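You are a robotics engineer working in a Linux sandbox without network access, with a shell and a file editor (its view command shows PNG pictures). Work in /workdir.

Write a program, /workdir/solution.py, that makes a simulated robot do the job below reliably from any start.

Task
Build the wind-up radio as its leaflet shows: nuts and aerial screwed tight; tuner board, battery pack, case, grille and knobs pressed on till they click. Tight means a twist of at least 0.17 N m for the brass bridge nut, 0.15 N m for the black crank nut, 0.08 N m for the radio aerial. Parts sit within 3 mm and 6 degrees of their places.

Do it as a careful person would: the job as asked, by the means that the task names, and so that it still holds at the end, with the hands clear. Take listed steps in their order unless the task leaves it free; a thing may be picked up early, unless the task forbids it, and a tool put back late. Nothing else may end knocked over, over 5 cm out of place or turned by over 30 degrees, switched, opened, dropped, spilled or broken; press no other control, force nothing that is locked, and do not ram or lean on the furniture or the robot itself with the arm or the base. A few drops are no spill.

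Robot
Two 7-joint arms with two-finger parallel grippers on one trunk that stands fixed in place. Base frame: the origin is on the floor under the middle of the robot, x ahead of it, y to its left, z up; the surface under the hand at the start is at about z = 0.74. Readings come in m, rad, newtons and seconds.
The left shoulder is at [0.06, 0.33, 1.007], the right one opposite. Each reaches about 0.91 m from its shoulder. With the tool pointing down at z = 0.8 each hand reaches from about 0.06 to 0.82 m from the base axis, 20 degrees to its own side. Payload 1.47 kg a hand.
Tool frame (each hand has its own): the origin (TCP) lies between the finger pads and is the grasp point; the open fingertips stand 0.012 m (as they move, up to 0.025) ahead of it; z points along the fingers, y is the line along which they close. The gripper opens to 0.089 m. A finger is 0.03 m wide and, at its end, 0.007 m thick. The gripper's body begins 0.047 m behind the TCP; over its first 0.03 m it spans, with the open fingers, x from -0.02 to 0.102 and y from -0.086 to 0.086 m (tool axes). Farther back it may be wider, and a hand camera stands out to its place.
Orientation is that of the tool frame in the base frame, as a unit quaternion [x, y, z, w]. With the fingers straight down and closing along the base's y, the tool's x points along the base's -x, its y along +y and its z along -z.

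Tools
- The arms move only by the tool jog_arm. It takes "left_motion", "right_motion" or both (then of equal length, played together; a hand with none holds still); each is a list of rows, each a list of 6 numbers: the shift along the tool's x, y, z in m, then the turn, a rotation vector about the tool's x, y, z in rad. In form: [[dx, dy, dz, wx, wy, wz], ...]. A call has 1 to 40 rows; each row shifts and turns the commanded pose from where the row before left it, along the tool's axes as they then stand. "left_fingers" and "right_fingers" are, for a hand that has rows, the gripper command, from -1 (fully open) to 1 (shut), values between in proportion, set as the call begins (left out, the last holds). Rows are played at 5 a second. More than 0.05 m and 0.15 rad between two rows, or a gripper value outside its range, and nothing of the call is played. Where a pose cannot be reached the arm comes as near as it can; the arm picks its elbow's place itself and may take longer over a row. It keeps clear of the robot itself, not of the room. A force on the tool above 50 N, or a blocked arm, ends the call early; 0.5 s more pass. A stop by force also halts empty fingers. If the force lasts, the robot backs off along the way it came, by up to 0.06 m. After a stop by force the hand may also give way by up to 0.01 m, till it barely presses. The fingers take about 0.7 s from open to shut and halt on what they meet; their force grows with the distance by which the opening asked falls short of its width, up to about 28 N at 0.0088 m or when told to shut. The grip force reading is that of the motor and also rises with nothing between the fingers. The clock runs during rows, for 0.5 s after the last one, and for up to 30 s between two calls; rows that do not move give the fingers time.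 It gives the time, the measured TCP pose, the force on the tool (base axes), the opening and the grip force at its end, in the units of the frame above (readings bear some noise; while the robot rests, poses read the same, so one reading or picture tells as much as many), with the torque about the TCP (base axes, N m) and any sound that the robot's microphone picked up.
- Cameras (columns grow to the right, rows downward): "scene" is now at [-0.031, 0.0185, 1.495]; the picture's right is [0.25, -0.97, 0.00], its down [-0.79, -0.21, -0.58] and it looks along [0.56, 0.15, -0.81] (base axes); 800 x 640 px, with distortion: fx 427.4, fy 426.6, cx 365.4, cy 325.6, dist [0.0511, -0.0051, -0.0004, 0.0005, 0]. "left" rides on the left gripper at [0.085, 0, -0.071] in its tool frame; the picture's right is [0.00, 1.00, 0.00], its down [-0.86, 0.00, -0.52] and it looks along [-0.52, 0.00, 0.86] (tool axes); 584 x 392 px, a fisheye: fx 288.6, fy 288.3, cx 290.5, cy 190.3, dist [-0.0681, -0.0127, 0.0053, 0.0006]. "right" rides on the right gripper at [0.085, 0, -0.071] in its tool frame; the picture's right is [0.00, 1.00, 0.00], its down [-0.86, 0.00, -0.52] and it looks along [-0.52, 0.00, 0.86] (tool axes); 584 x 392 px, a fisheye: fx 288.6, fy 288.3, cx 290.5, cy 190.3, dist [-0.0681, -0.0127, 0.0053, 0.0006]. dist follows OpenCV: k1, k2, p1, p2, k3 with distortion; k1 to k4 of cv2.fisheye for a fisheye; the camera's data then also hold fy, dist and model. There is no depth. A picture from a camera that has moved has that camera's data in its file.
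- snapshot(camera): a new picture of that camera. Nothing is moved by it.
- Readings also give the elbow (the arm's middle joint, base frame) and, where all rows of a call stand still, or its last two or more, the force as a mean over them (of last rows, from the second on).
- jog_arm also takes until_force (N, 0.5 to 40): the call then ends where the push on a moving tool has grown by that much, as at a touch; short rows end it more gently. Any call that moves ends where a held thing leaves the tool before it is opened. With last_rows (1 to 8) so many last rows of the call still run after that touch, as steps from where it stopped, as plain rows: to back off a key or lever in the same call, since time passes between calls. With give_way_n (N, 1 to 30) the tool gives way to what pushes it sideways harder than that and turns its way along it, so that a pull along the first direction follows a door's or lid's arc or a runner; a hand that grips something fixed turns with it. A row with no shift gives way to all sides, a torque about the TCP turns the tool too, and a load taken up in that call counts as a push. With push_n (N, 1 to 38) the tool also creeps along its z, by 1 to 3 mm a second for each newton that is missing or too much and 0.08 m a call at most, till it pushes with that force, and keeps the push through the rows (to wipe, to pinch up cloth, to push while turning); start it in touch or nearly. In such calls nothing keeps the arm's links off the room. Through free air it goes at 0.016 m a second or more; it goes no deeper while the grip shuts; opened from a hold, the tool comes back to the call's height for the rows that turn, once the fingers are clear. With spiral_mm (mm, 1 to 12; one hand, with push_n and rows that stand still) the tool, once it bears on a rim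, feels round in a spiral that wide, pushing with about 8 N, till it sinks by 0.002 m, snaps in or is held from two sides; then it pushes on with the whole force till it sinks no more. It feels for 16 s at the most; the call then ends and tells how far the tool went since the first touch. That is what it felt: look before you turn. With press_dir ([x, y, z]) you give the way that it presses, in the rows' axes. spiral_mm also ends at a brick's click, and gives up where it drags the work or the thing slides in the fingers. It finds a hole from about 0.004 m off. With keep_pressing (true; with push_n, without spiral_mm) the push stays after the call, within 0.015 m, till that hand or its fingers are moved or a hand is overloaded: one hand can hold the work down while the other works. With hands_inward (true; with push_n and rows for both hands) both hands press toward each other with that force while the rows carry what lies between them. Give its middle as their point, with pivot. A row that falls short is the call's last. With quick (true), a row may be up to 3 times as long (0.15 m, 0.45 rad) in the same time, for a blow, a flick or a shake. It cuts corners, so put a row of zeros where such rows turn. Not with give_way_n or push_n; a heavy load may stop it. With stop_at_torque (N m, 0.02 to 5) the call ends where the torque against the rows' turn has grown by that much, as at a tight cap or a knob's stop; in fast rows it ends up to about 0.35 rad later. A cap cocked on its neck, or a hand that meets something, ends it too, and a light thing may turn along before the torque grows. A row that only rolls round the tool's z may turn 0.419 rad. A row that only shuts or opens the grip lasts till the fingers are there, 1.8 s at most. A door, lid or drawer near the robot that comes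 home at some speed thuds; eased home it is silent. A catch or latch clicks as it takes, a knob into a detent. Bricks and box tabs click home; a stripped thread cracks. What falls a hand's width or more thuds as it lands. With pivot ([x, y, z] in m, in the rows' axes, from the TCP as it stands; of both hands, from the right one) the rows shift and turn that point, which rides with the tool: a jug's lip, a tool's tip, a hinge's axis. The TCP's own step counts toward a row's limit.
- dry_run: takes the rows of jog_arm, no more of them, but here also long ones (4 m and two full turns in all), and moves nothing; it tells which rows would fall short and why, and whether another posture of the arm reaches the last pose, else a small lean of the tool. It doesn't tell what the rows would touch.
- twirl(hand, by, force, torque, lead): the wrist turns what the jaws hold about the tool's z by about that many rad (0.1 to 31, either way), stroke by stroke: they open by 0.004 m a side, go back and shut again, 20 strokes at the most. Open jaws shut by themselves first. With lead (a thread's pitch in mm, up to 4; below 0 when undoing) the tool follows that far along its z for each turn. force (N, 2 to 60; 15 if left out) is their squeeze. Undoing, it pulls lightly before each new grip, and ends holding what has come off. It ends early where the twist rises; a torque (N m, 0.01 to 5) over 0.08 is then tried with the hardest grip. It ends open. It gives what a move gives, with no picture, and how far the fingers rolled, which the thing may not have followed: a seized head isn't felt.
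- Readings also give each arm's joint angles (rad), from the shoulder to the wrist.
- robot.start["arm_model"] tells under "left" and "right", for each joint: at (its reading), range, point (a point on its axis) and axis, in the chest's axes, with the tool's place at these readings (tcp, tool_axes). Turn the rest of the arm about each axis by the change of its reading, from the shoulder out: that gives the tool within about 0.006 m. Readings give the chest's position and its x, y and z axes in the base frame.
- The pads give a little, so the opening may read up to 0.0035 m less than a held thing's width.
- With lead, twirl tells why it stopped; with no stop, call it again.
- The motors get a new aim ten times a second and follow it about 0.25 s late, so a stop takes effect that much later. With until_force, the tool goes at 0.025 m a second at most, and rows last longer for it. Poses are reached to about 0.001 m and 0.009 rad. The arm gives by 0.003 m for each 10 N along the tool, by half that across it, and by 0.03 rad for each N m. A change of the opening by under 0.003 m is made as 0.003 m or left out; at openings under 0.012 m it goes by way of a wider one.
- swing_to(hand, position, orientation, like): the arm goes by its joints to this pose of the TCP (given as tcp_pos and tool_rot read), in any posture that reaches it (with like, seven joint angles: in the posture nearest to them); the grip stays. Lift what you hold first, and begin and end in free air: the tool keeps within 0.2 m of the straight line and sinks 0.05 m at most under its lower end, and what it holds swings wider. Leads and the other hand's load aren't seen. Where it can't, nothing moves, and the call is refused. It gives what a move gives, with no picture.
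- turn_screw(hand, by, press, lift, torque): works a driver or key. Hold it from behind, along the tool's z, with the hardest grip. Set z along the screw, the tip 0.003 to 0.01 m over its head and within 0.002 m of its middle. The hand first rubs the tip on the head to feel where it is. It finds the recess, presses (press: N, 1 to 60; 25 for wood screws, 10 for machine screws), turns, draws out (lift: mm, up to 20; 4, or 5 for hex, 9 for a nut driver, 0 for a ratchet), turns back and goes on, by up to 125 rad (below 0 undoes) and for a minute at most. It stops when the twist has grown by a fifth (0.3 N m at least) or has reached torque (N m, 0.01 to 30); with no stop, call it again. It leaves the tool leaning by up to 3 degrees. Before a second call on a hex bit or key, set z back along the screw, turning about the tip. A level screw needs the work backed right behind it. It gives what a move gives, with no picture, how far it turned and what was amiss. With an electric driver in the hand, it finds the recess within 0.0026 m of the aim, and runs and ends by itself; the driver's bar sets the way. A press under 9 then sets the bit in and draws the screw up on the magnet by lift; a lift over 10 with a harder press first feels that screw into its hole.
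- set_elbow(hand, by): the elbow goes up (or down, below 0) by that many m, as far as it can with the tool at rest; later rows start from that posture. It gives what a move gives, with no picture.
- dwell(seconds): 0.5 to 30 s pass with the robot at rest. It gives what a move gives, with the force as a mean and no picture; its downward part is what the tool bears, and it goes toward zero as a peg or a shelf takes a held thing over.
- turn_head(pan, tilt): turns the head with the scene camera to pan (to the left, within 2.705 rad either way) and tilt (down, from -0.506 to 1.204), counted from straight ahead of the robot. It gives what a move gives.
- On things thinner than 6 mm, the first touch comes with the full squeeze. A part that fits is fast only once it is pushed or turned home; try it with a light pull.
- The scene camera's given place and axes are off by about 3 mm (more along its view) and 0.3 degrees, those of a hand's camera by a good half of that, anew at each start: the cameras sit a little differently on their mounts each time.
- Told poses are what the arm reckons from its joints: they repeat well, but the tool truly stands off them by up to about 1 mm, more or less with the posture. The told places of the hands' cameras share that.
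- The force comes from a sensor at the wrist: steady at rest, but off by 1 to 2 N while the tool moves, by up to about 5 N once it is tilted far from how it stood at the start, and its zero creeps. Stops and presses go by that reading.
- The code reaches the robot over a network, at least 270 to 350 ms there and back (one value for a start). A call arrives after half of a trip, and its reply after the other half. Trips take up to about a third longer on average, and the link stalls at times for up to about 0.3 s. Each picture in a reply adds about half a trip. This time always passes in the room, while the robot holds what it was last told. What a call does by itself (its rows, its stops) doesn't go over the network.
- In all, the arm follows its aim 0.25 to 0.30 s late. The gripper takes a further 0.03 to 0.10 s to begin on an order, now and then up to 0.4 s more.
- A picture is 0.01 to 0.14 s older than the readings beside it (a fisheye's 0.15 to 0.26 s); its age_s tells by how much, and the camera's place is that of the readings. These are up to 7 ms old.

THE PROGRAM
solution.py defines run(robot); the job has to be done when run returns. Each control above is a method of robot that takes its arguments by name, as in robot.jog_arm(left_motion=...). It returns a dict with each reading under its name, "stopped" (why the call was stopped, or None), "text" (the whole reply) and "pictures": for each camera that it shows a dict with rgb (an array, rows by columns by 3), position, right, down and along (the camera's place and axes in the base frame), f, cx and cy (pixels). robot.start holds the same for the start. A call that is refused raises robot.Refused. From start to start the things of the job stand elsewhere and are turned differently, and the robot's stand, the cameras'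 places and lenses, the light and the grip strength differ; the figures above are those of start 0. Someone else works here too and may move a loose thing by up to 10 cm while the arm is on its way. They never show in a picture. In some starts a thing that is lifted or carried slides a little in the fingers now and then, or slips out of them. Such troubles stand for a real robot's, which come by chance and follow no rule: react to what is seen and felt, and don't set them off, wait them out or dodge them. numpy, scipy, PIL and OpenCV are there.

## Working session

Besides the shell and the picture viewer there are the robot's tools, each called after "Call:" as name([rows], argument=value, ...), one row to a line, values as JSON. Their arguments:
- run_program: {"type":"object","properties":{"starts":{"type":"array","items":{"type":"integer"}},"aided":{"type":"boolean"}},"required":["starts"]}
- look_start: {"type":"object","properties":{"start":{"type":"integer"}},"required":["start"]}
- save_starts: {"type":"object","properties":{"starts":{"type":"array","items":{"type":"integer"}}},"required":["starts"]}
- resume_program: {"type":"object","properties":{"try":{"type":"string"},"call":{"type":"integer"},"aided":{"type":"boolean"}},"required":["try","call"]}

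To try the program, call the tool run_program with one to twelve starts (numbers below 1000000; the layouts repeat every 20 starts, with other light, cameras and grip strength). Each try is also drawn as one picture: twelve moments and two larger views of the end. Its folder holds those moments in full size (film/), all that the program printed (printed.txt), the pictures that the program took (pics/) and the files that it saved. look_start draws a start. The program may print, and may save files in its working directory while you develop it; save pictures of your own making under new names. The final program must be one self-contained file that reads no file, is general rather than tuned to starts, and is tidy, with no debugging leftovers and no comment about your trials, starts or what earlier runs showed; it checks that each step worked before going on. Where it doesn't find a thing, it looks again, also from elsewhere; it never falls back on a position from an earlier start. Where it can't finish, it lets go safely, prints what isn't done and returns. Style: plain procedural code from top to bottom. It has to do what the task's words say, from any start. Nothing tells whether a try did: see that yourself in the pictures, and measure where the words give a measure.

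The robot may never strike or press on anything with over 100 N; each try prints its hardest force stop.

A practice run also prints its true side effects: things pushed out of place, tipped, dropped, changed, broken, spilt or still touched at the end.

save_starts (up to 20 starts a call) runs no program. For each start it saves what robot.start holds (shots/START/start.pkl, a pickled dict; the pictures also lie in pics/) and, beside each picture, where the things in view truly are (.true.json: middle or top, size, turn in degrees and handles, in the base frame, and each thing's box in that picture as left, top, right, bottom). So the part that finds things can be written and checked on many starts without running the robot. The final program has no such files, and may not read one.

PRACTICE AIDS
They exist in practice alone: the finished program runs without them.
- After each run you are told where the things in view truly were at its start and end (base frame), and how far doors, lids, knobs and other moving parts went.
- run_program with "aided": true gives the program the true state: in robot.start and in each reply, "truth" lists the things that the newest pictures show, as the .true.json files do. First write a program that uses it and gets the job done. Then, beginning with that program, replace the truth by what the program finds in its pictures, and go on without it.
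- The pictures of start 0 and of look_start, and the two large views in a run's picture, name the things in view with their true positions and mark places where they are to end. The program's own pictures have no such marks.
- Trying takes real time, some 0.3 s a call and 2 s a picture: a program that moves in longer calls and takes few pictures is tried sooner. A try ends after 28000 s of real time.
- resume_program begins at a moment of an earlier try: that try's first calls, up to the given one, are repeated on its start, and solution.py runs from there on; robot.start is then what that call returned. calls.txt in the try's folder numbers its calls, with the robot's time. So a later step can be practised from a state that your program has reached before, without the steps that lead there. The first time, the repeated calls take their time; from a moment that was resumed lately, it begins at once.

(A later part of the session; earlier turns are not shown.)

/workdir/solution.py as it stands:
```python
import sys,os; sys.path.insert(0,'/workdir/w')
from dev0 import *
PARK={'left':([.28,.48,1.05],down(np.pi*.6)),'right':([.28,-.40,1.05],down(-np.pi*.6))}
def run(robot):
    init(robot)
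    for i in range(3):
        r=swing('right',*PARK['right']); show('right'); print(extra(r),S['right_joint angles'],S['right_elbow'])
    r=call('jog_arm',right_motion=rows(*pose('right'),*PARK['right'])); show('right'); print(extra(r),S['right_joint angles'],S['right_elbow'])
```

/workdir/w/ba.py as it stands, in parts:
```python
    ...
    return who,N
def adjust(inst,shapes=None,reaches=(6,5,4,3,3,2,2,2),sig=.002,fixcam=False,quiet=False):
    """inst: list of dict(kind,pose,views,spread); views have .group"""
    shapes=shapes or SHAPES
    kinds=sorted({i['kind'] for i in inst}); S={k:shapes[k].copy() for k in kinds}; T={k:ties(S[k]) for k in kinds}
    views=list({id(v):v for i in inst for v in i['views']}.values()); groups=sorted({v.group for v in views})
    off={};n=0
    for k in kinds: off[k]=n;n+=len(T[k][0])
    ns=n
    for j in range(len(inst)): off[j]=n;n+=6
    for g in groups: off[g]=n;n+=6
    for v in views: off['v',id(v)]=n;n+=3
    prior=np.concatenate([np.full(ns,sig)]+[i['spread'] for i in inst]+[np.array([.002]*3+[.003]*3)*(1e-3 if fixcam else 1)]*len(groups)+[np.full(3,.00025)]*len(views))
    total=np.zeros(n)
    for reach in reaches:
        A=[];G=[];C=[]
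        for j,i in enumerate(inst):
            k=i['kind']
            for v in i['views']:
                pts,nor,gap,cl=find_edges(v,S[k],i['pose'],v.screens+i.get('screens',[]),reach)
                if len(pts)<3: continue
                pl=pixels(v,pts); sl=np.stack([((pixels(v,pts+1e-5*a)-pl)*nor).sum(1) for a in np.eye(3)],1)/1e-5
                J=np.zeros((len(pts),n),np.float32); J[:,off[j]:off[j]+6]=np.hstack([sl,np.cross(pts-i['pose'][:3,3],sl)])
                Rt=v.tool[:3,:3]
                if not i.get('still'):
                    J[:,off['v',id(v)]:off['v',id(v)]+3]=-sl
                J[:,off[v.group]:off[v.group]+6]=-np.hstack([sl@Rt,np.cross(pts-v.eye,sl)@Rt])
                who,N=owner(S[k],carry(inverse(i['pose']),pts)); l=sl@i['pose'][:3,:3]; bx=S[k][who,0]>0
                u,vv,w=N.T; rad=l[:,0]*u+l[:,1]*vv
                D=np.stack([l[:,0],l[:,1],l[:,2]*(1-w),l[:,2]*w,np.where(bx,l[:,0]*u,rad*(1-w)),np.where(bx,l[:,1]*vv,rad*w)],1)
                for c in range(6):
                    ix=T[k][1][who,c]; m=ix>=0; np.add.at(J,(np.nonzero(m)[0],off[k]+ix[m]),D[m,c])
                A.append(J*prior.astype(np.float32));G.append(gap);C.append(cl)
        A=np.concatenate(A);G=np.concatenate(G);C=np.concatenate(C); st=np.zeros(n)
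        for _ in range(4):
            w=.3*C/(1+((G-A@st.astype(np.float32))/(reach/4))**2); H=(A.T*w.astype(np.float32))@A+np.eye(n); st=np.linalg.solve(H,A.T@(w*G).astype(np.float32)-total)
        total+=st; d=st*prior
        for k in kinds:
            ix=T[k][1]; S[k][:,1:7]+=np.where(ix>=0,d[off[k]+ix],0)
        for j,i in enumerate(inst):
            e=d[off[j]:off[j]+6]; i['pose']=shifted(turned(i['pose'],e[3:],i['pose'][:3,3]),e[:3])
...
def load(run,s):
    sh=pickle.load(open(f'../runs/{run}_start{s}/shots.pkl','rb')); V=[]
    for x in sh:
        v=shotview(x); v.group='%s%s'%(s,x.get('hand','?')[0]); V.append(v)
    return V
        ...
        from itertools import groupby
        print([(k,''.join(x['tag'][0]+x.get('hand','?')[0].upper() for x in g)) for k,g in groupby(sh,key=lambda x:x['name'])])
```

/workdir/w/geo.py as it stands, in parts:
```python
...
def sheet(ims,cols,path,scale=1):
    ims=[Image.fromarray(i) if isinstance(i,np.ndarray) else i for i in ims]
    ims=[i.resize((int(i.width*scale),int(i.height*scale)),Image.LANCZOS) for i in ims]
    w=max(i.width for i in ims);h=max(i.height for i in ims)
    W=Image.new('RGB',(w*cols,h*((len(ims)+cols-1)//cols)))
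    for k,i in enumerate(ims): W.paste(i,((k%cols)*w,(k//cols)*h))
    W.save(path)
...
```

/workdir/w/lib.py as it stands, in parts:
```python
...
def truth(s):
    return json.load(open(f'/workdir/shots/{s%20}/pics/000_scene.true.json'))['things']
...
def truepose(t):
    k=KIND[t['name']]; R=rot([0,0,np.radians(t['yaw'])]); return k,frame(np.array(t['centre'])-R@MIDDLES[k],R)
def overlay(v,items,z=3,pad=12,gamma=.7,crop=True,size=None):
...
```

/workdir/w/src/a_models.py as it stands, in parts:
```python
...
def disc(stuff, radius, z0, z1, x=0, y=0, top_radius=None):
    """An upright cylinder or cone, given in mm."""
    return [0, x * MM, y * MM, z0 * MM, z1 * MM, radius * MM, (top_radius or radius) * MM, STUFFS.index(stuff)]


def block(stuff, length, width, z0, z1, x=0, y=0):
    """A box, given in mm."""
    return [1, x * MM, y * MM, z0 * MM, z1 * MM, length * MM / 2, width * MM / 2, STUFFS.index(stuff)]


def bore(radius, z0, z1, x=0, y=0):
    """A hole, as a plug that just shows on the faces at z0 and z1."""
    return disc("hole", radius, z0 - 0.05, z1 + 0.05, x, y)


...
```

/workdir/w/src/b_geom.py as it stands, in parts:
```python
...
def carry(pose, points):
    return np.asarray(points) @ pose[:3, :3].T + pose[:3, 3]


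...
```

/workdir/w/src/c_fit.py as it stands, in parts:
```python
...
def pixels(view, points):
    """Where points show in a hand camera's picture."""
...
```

```bash
cd /workdir/w; sed -i "s/x\['tag'\]\[0\]+x.get('hand','?')\[0\].upper()/x['tag'][:2]+x.get('hand','')[:1].upper()+' '/" ba.py; python ba.py; ls ../runs/004_start26 ../runs/005_start0; cat ../runs/004_start26/solution.py 2>/dev/null | head -80
```

```text
26 dict_keys(['name', 'tag', 'pic', 'tool', 'w'])
[('all', ' '), ('white spacer', 'ab at he si be '), ('brass bridge nut', 'ab at he si be '), ('yellow crank', 'ab at he si be '), ('green battery pack', 'ab at he si be '), ('tuner board', 'ab at he si be '), ('radio chassis', 'ar ar ar ar ar ar ar ar ar ar ar ar '), ('teal radio case', 'ar ar ar ar ar ar ar ar ar ar ar ar '), ('blue gear bridge', 'ar ar ar ar ar ar ar ar ar ar ar ar ')]
6 dict_keys(['name', 'tag', 'pic', 'tool', 'w'])
[('all', ' '), ('white spacer', 'ab at he si be '), ('brass bridge nut', 'ab at he si be '), ('yellow crank', 'ab at he si be '), ('green battery pack', 'ab at he si be '), ('tuner board', 'ab at he si be '), ('radio chassis', 'ar ar ar ar ar ar ar ar ar ar ar ar '), ('teal radio case', 'ar ar ar ar ar ar ar ar ar ar ar ar '), ('blue gear bridge', 'ar ar ar ar ar ar ar ar ar ar ar ar ')]
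9 dict_keys(['name', 'tag', 'pic', 'tool', 'w'])
[('all', ' '), ('spring drum', 'ab at he si be '), ('cream gear', 'ab at he si be '), ('red gear', 'ab at he si be '), ('small dynamo', 'ab at he si be '), ('small loudspeaker', 'ab at he si be '), ('knob', 'ab at he si be '), ('black nut', 'ab at he si be '), ('speaker grille', 'ab at he si be ')]
29 dict_keys(['name', 'tag', 'pic', 'tool', 'w'])
[('all', ' '), ('spring drum', 'ab at he si be '), ('cream gear', 'ab at he si be '), ('red gear', 'ab at he si be '), ('small dynamo', 'ab at he si be '), ('small loudspeaker', 'ab at he si be ')]
0 dict_keys(['name', 'tag', 'pic', 'hand', 'tool', 'w'])
[('all', 'suR suR suR suR '), ('small dynamo', 'hoR hoR '), ('brass bridge nut', 'hoR hoR '), ('cream gear', 'hoR hoR '), ('all', 'suL suL suL suL '), ('chassis', 'arL arL arL arL arL '), ('tuner board', 'hoL hoL '), ('white spacer', 'hoL hoL '), ('speaker grille', 'hoL hoL ')]
../runs/004_start26:
calls.txt
film
film.png
log.txt
pics
printed.txt
shots.pkl
solution.py

../runs/005_start0:
calls.txt
film
film.png
log.txt
pics
printed.txt
shots.pkl
solution.py
import sys,os; sys.path.insert(0,'/workdir/w')
from dev0 import *
import geo
def tip(w): return .025-.013*((w-.012)/.077)**2
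def grip(h,w): call('jog_arm',**{h+'_motion':[[0]*6],h+'_fingers':float(np.clip(1-2*w/.0888,-1,1))})
PARK={'left':([.3,.45,1.05],down(np.pi/2)),'right':([.3,-.45,1.05],down(-np.pi/2))}
def run(robot):
    init(robot); st=int(os.getcwd().split('start')[-1]); sys.stdout=open('log.txt','w')
    T={t['name']:t for t in json.load(open(f'/workdir/shots/{st%20}/pics/000_scene.true.json'))['things']}
    shots=[]
    def shot(c,name,tag,h=None):
        p=snap(c)['pictures'][c]; shots.append(dict(name=name,tag=tag,pic=p,tool=pose(h or c),w=S[(h or c)+'_grip_width'])); pickle.dump(shots,open('shots.pkl','wb'))
    for h in PARK: swing(h,*PARK[h])
    call('turn_head',pan=0.1,tilt=.95); shot('scene','all','', 'left')
    J=[]
    def add(n,w,z,yaw=None):
        t=T[n]; J.append((n,t['centre'][:2],w,t['foot_top_z'][0]+z,yaw))
    if st%20==9:
        add('spring drum',.012,.06); add('cream gear',.043,.012); add('red gear',.038,.022); add('small dynamo',.028,.012); add('small loudspeaker',.055,.03)
        J+=[('knob',[.396,.504],.024,.745,None),('black nut',[.272,-.03],.024,.745,None)]
        add('speaker grille',.058,.004)
    else:
        add('white spacer',.015,.022); add('brass bridge nut',.023,.005,0.); add('yellow crank',.012,.002,np.radians(11)); add('green battery pack',.029,.003,np.radians(80))
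        add('tuner board',.038,.002,np.radians(-95))
    for n,c,w,z,yaw in J:
      try:
        h='left' if c[1]>0 else 'right'; v='right' if h=='left' else 'left'; sg=1 if h=='left' else -1
        yaws=[yaw,yaw+np.pi] if yaw is not None else [np.pi/2*sg]
        zz=z+tip(w); yaw=min(yaws,key=lambda y:ik(h,np.array([*c,zz]),down(y))[1]); R=down(yaw)
        swing(h,[*c,.93],R); grip(h,min(w+.025,.088)); jog(h,[*c,zz+.06],R); shot(h,n,'above')
        jog(h,[*c,zz],R,step=.02); shot(h,n,'at'); grip(h,0); show(h,n); jog(h,[*c,.95],R); show(h,'lifted'); shot(h,n,'held')
        R1=down(-sg*np.pi/2); P=np.array([.42,0,1.05]); swing(h,P,R1)
        Rv=down(sg*np.pi/2,np.radians(80)); look=P+[0,0,-tip(w)]
        swing(v,look-Rv@[.062,0,.07],Rv); jog(v,look-Rv@[.062,0,.012],Rv); show(v,'viewer'); shot(v,n,'side',h)
        R2=down(-sg*np.pi/2,np.radians(55)); jog(h,look-R2@[0,0,tip(w)+.005],R2); shot(v,n,'below',h)
        jog(v,look-Rv@[.062,0,.1],Rv); swing(v,*PARK[v])
        swing(h,[*c,.93],R); jog(h,[*c,zz+.001],R,step=.03); grip(h,min(w+.025,.088)); jog(h,[*c,.95],R); swing(h,*PARK[h])
      except robot.Refused as e:
        print('refused',n,e); return
    if st%20==6:
        for n in ('radio chassis','teal radio case','blue gear bridge'):
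            c=np.array(T[n]['centre']); h='left' if c[1]>0 else 'right'
            for yaw in np.arange(0,360,60):
              for pitch,d in ((-.3,.04),(.45,.0)):
                R=down(np.radians(yaw),pitch); p=np.array([*c[:2],.76])-R@[.03,0,.15]; p[2]=max(p[2],.9)
                if ik(h,p,R)[1]<3:
                    try: swing(h,p,R); shot(h,n,'around')
                    except robot.Refused as e: print(e)
            swing(h,*PARK[h])
```

```bash
cd /workdir/w; sed -i '/^if __name__/,$d' ba.py; sed -i "s/v.group='%s%s'%(s,x.get('hand','?')\[0\])/v.group='%s%s'%(s,(x.get('hand') or ('l' if x['tool'][0][1]>.1 else 'r'))[0])/" ba.py
cat > t2.py <<'EOF'
from ba import *
inst=[]
for r,s in [('004',26),('004',6)]+[('005',s) for s in (0,1,2,4,8,10,12)]:
    V=load(r,s); T=truth(s)
    for n in ('radio chassis','teal radio case'):
        k,P=truepose([t for t in T if t['name']==n][0])
        vs=[v for v in V if v.tag=='around' and (v.name==n or v.name==k)]
        for v in vs: v.group='%dl'%s
        if vs: inst.append(dict(kind=k,pose=P,views=vs,spread=np.array([.001,.001,1e-5,1e-4,1e-4,.02])))
S,cam=adjust(inst)
pickle.dump((S,[(i['kind'],i['pose']) for i in inst]),open('ba1.pkl','wb'))
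ims=[]
for j,m in ((0,4),(0,5),(1,1),(1,6)):
    i=inst[j]; ims.append(overlay(i['views'][m],[(S[i['kind']],i['pose'])],z=2.4,gamma=.55)[:620,:900])
sheet(ims,2,'a.png')
EOF
time python t2.py
```

```text
case a36>36.0?  a38>33.9  a119>125.4  b8.75>7.9  b10>7.9  b75>79.1  r3>3.4  r4.5>3.8  r7>4.1  r9>9.5  r21.5>21.1  r24.5>21.1  x-72>-67.6  x-50>-53.1  x-4>-3.5  x18>16.8  x42>45.0  x100>100.4  y-35>-34.8  y-31>-32.6  y17>16.8  y35>35.8  y55>55.5  z63>50.6  z64>50.5  z65>65.2  z72>70.5  z74>72.6  z77>77.7  z78>77.7
chassis a1.25>3.9  a8>7.5  a11>10.9  a116>119.6  a121>119.8  b1.25>3.7  b15>14.6  b18>17.9  b69.5>75.9  b77>76.0  r2.5>2.6  r5>5.4  r14.25>14.2  r16.75>18.4  r17.25>17.3  r20.25>18.5  x-114.75>-115.9  x-92>-91.5  x-72>-70.3  x-50>-49.7  x-16>-14.0  x-15.5>-14.9  x14>14.9  x19>19.9  x41>41.0  x54>53.6  x72>73.6  x96>93.5  x114.75>115.9  y-70.75>-72.3  y-47>-45.7  y-35>-34.8  y-23>-22.9  y35>34.7  y70.75>72.4  z8>11.3  z9>9.0?  z14>11.1  z16>23.7  z18>20.8  z22>27.6  z55>54.3  z66>64.4  z112>110.0
0l [-0.46  0.76  0.21] [-0.06 -0.09 -0.01]; 10l [ 0.31  0.17 -0.69] [-0.28 -0.1  -0.  ]; 12l [0.32 1.14 1.3 ] [ 0.18 -0.06 -0.01]; 1l [-0.38 -0.36  2.85] [-0.09  0.01  0.  ]; 26l [1.53 0.06 1.91] [-0.24 -0.19  0.05]; 2l [-1.42 -0.1   0.93] [-0.05  0.01 -0.  ]; 4l [-0.37 -0.85  0.77] [-0.1  -0.18  0.01]; 6l [0.78 2.05 0.42] [-0.1   0.07  0.04]; 8l [-2.28 -0.77  1.1 ] [ 0.13 -0.11  0.01]; inliers 0.6847298945760728/workdir/w/ba.py:68: RuntimeWarning: invalid value encountered in sqrt
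  sd=np.sqrt(np.diag(np.linalg.inv(H)))*prior*1e3; d=total*prior*1e3

real	0m13.322s
user	0m17.:00s
sys	0m1.499s
```

```bash
cd /workdir/w; cat > t3.py <<'EOF'
from ba import *
V=load('004',26)
vs=[v for v in V if v.name=='radio chassis']; cs=[v for v in V if v.name=='teal radio case']
def up(v,g=.5,z=1.6): return cv2.resize((255*v.rgb**g).astype(np.uint8),None,fx=z,fy=z,interpolation=cv2.INTER_CUBIC)[:500]
sheet([up(vs[1]),up(vs[5]),up(vs[7]),up(vs[10]),up(cs[1],.7),up(cs[6],.7)],2,'a.png')
EOF
python t3.py
```

```text
(no output)
```

View /workdir/w/a.png

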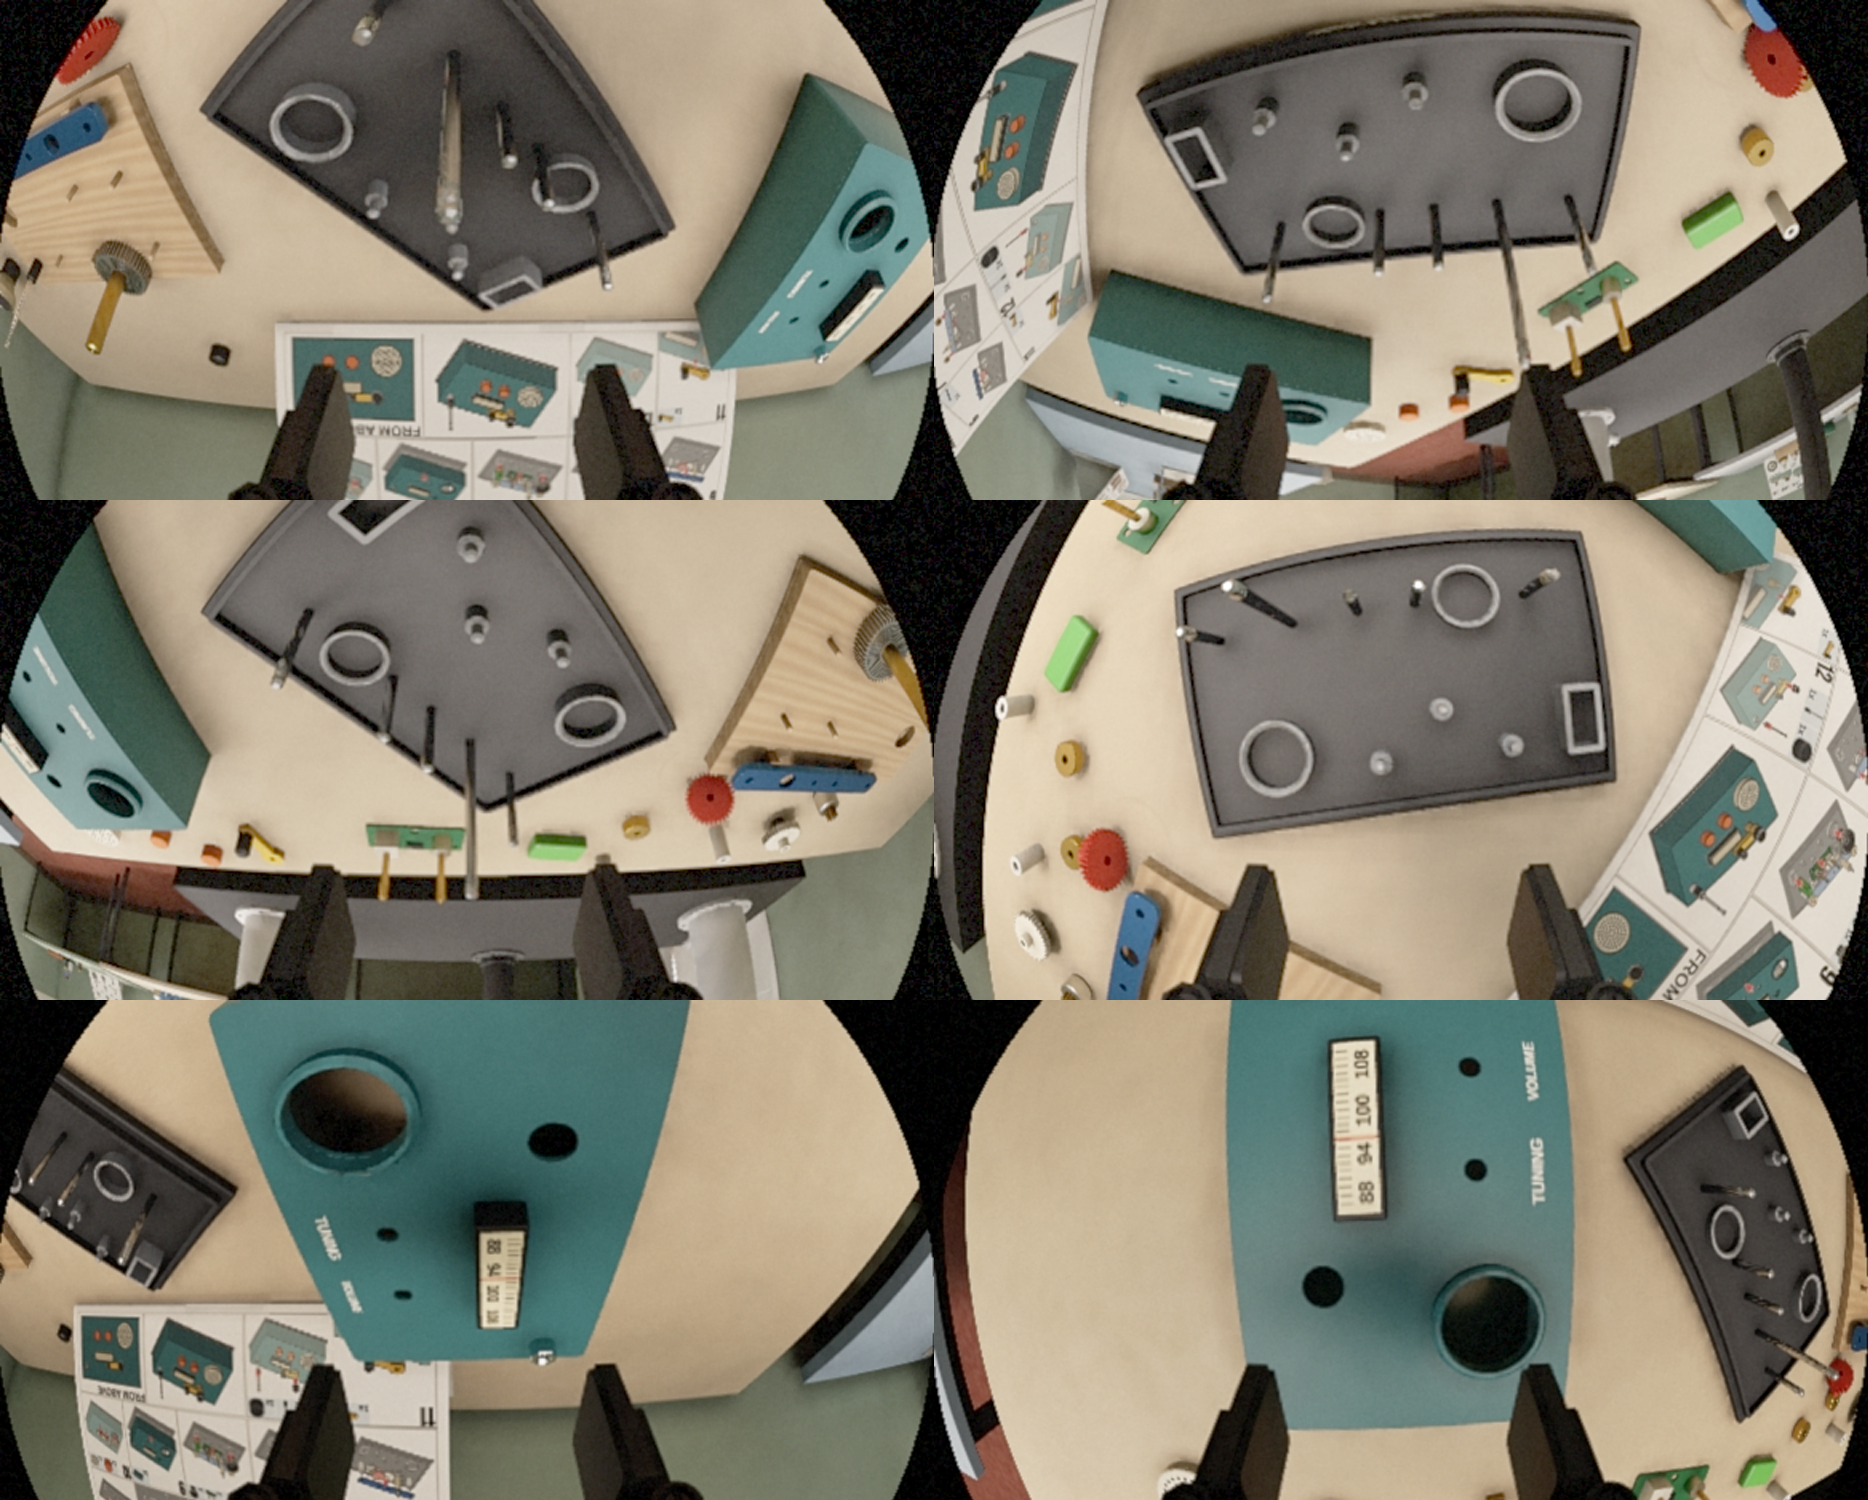

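```bash
cd /workdir/w; sed -i 's/,np.float32); J\[/); J[/; s/\.astype(np.float32)//g' ba.py
python - <<'EOF'
import re
s=open('/workdir/w/ba.py').read()
s=s.replace("fixcam=False,quiet=False):","fixcam=False,quiet=False,fixed={}):")
s=s.replace("    total=np.zeros(n)\n","    for k in kinds:\n        for i,(c,v) in enumerate(T[k][0]):\n            if '%s%g'%(c,v) in fixed.get(k,'').split(): prior[off[k]+i]=1e-5\n    total=np.zeros(n)\n")
open('/workdir/w/ba.py','w').write(s)
EOF
cat > t3.py <<'EOF'
from ba import *
V=load('004',26)
vs=[v for v in V if v.name=='radio chassis']; cs=[v for v in V if v.name=='teal radio case']
def cr(v,x,y,g=.45,h=55,z=5.5): return cv2.resize((255*v.rgb[max(y-h,0):y+h,max(x-h,0):x+h]**g).astype(np.uint8),None,fx=z,fy=z,interpolation=cv2.INTER_CUBIC)
sheet([cr(vs[5],170,75),cr(vs[5],400,55),cr(vs[1],290,120),cr(vs[7],330,70),cr(cs[6],480,90),cr(cs[1],100,110)],3,'a.png')
EOF
python t3.py
```

```text
(no output)
```

View /workdir/w/a.png

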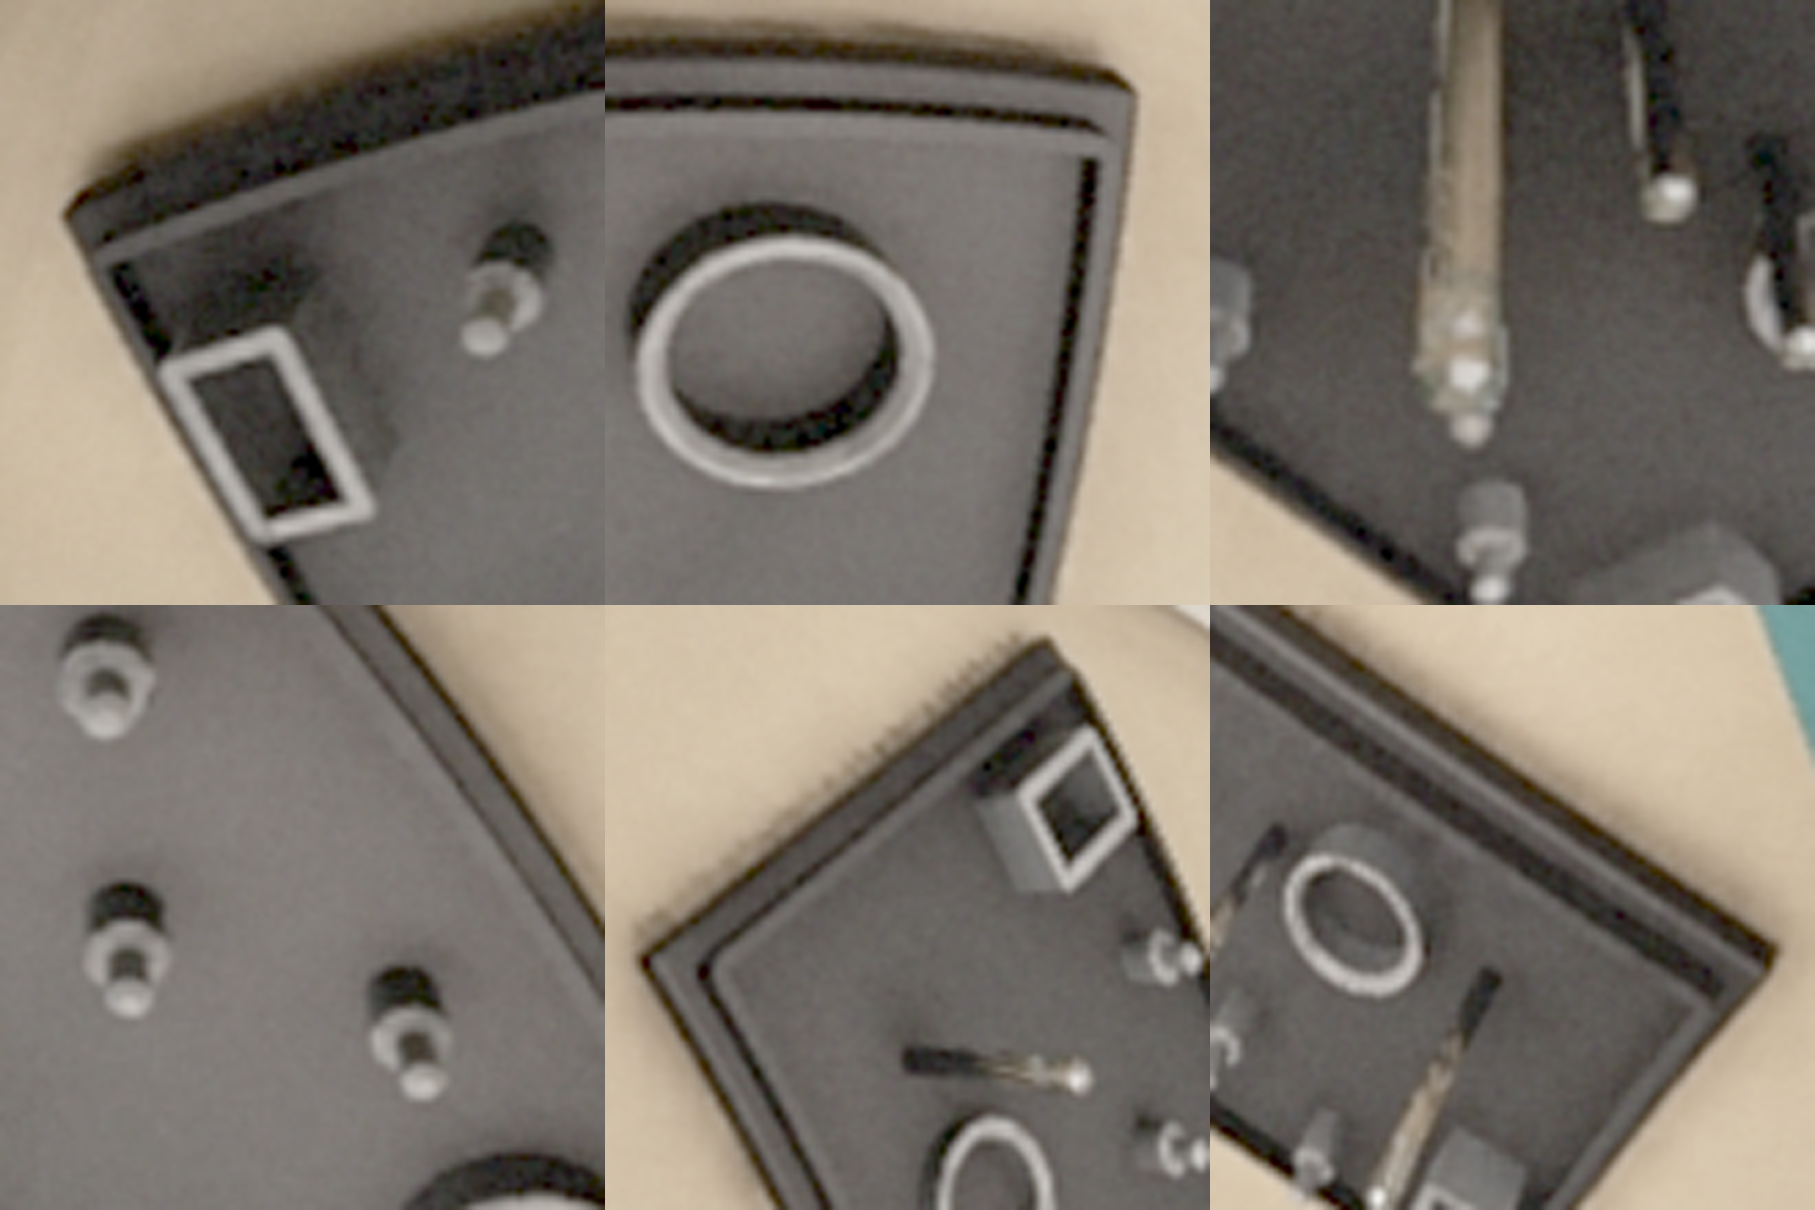

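```bash
cd /workdir/w; cat > t2.py <<'EOF'
from ba import *
inst=[]
for r,s in [('004',26),('004',6)]+[('005',s) for s in (0,1,2,4,8,10,12)]:
    V=load(r,s); T=truth(s)
    for n in ('radio chassis','teal radio case'):
        k,P=truepose([t for t in T if t['name']==n][0])
        vs=[v for v in V if v.tag=='around' and (v.name==n or v.name==k)]
        for v in vs: v.group='%dl'%s
        if vs: inst.append(dict(kind=k,pose=P,views=vs,spread=np.array([.0005,.0005,1e-5,1e-4,1e-4,.01])))
F,L=8,15
SH={'chassis':np.array([block("slate", 242, 154, 0, F),
                block("slate", 230, 3, F, L, y=69.5), block("slate", 230, 3, F, L, y=-69.5),
                block("slate", 3, 136, F, L, x=113.5), block("slate", 3, 136, F, L, x=-113.5),
                disc("steel", 2.5, F, 65, -92, 35), disc("steel", 2.5, F, 112, -50, 35),
                disc("steel", 2.5, F, 55, -15.5, 35), disc("steel", 2.5, F, 55, 14, 35),
                disc("steel", 2.5, F, 65, 72, 35),
                disc("grey", 17.3, F, 20, 41, 35), bore(14.3, F, 20, 41, 35),
                disc("grey", 20.3, F, 20, -70, -35), bore(16.8, F, 20, -70, -35),
                disc("grey", 5, F, 19, -15, -47), disc("grey", 5, F, 19, 20, -23), disc("grey", 5, F, 19, 55, -47),
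                disc("grey", 2.75, 19, 29, -15, -47), disc("grey", 2.75, 19, 29, 20, -23),
                disc("grey", 2.75, 19, 29, 55, -47),
                block("grey", 22, 36, F, 28, 94, -35), block("hole", 16, 30, 9, 28.05, 94, -35)]),
'case':np.array([block("teal", 238, 150, 0, 64), block("black", 76, 20, 64, 78, 17, 17),
             block("paper", 72, 17.5, 77, 78.05, 17, 17),
             disc("teal", 24.5, 64, 72, -70, -35), bore(21.5, 63, 72, -70, -35), bore(9, 63, 64, -50, 35),
             bore(4.5, 63, 64, -3, -31), bore(4.5, 63, 64, 43, -31),
             disc("steel", 6, 64, 74, 100, 55), bore(3, 65, 74, 100, 55)])}
S,cam=adjust(inst,SH,reaches=(4,4,3,3,2,2,2,2),fixed={'chassis':'a121 b77 z112','case':'a119 b75 z78'})
pickle.dump((S,[(i['kind'],i['pose']) for i in inst]),open('ba1.pkl','wb'))
ims=[]
for j,m in ((0,1),(0,5),(1,1),(1,6)):
    i=inst[j]; ims.append(overlay(i['views'][m],[(S[i['kind']],i['pose'])],z=2.4,gamma=.55,crop=False)[:620,200:1100])
sheet(ims,2,'a.png')
EOF
time python t2.py
```

```text
case a36>35.4  a38>37.9  a119>119.0  b8.75>8.4  b10>8.4  b75>75.0  r3>3.4  r4.5>4.6  r6>4.2  r9>8.8  r21.5>21.3  r24.5>23.5  x-70>-68.2  x-50>-50.2  x-3>-3.0  x17>16.1  x43>43.0  x100>101.2  y-35>-35.1  y-31>-31.0  y17>16.5  y35>35.1  y55>55.8  z63>63.1  z64>62.8  z65>65.0?  z72>70.8  z74>73.1  z77>78.1  z78>78.0
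chassis a1.5>1.6  a8>7.6  a11>11.1  a115>115.1  a121>121.0  b1.5>1.6  b15>14.7  b18>18.2  b68>71.0  b77>77.0  r2.5>2.6  r2.75>2.5  r5>5.4  r14.25>14.4  r16.75>16.4  r17.25>17.5  r20.25>20.1  x-113.5>-114.3  x-92>-92.6  x-70>-68.6  x-50>-50.3  x-15.5>-15.1  x-15>-14.2  x14>15.1  x20>20.2  x41>41.4  x55>54.3  x72>74.5  x94>94.5  x113.5>114.3  y-69.5>-70.0  y-47>-46.3  y-35>-35.3  y-23>-23.2  y35>35.1  y69.5>70.0  z8>10.8  z9>9.0?  z15>17.9  z19>22.9  z20>20.7  z28>27.1  z29>32.1  z55>54.0  z65>64.3  z112>112.0
0l [ 0.42  0.83 -1.99] [-0.05  0.01  0.  ]; 10l [ 1.68  0.15 -2.65] [-0.28 -0.16 -0.01]; 12l [ 1.24  0.97 -0.73] [ 0.14 -0.02 -0.01]; 1l [ 1.03 -0.39  0.95] [-0.1  -0.07 -0.  ]; 26l [ 2.03 -0.01 -0.07] [-0.24 -0.16 -0.02]; 2l [-0.16 -0.14 -1.04] [-0.06 -0.03 -0.01]; 4l [ 0.5  -0.89 -1.37] [-0.11 -0.09  0.01]; 6l [ 1.41  2.06 -1.51] [-0.1   0.06 -0.02]; 8l [-1.25 -0.81 -0.72] [ 0.12 -0.12  0.  ]; inliers 0.7424737155103736
real	0m19.503s
user	0m29.233s
sys	0m1.749s
```

View /workdir/w/a.png

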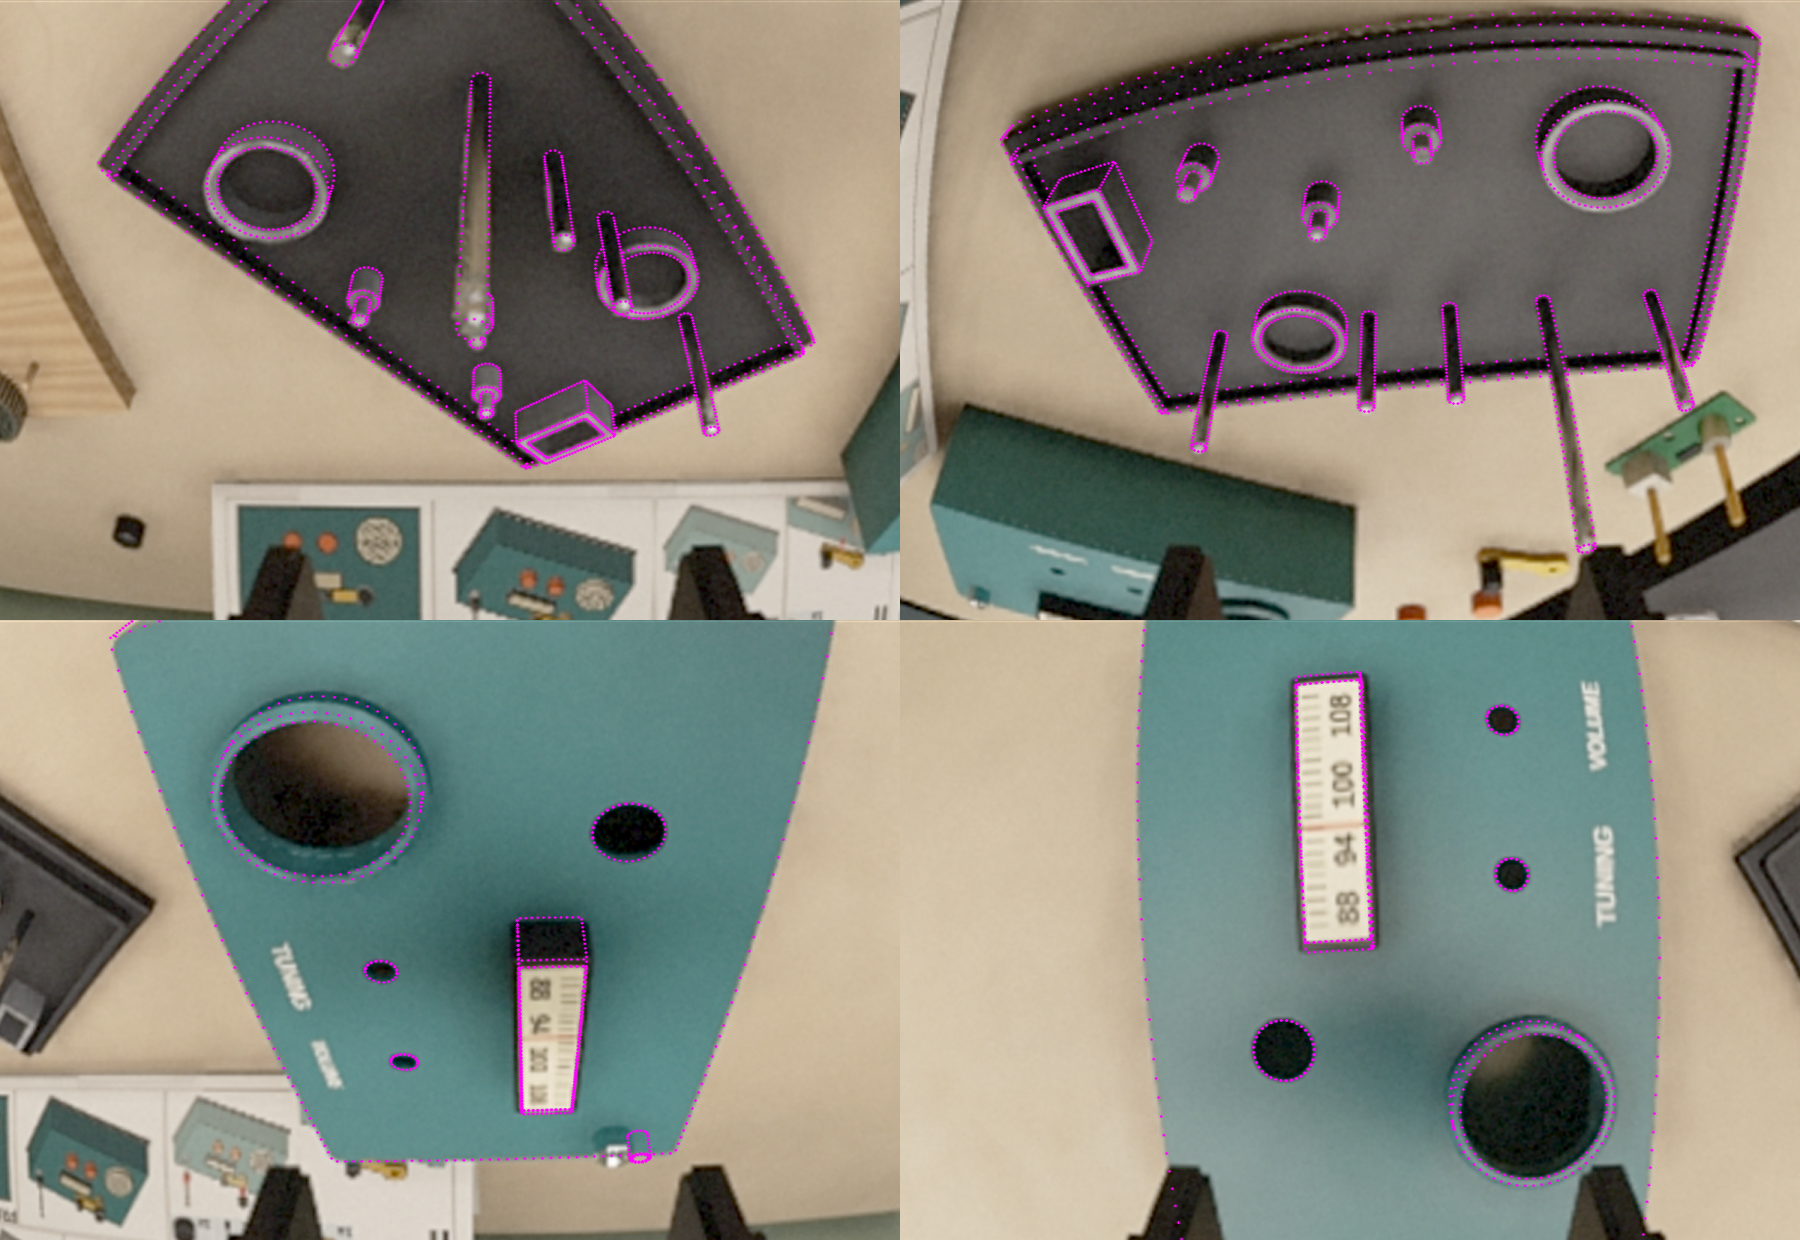

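```bash
cd /workdir/w; cat > t3.py <<'EOF'
from ba import *
ims=[]
for r,s,i in (('004',26,-18),('005',8,1),('005',2,2)):
    v=load(r,s)[i]; print(v.width)
    ims.append(cv2.resize((255*v.rgb[215:385,120:460]**.4).astype(np.uint8),None,fx=2.7,fy=2.7,interpolation=cv2.INTER_CUBIC))
v=load('004',26)[4]; ims.append(cv2.resize((255*v.rgb[20:280,120:460]**.5).astype(np.uint8),None,fx=1.8,fy=1.8,interpolation=cv2.INTER_CUBIC))
sheet(ims,2,'a.png')
V=load('004',26); cs=[v for v in V if v.name=='teal radio case']
S,P=pickle.load(open('ba1.pkl','rb')); C=P[1][1]
import geo
ims=[]
for v in cs[:12]:
    a,b=np.meshgrid(np.arange(80,120,.2),np.arange(66,26,-.2)); X=carry(C,np.stack([a,b,0*a+72],-1)*MM); u=pixels(v,X).astype(np.float32)
    im=(255*np.clip(cv2.remap(v.rgb,u[...,0],u[...,1],cv2.INTER_CUBIC),0,1)**.7).astype(np.uint8); im[100,::3]=im[::3,100]=(255,0,255); ims.append(im)
sheet(ims,6,'b.png')
EOF
python t3.py
```

```text
0.0636
0.0888
0.0889
```

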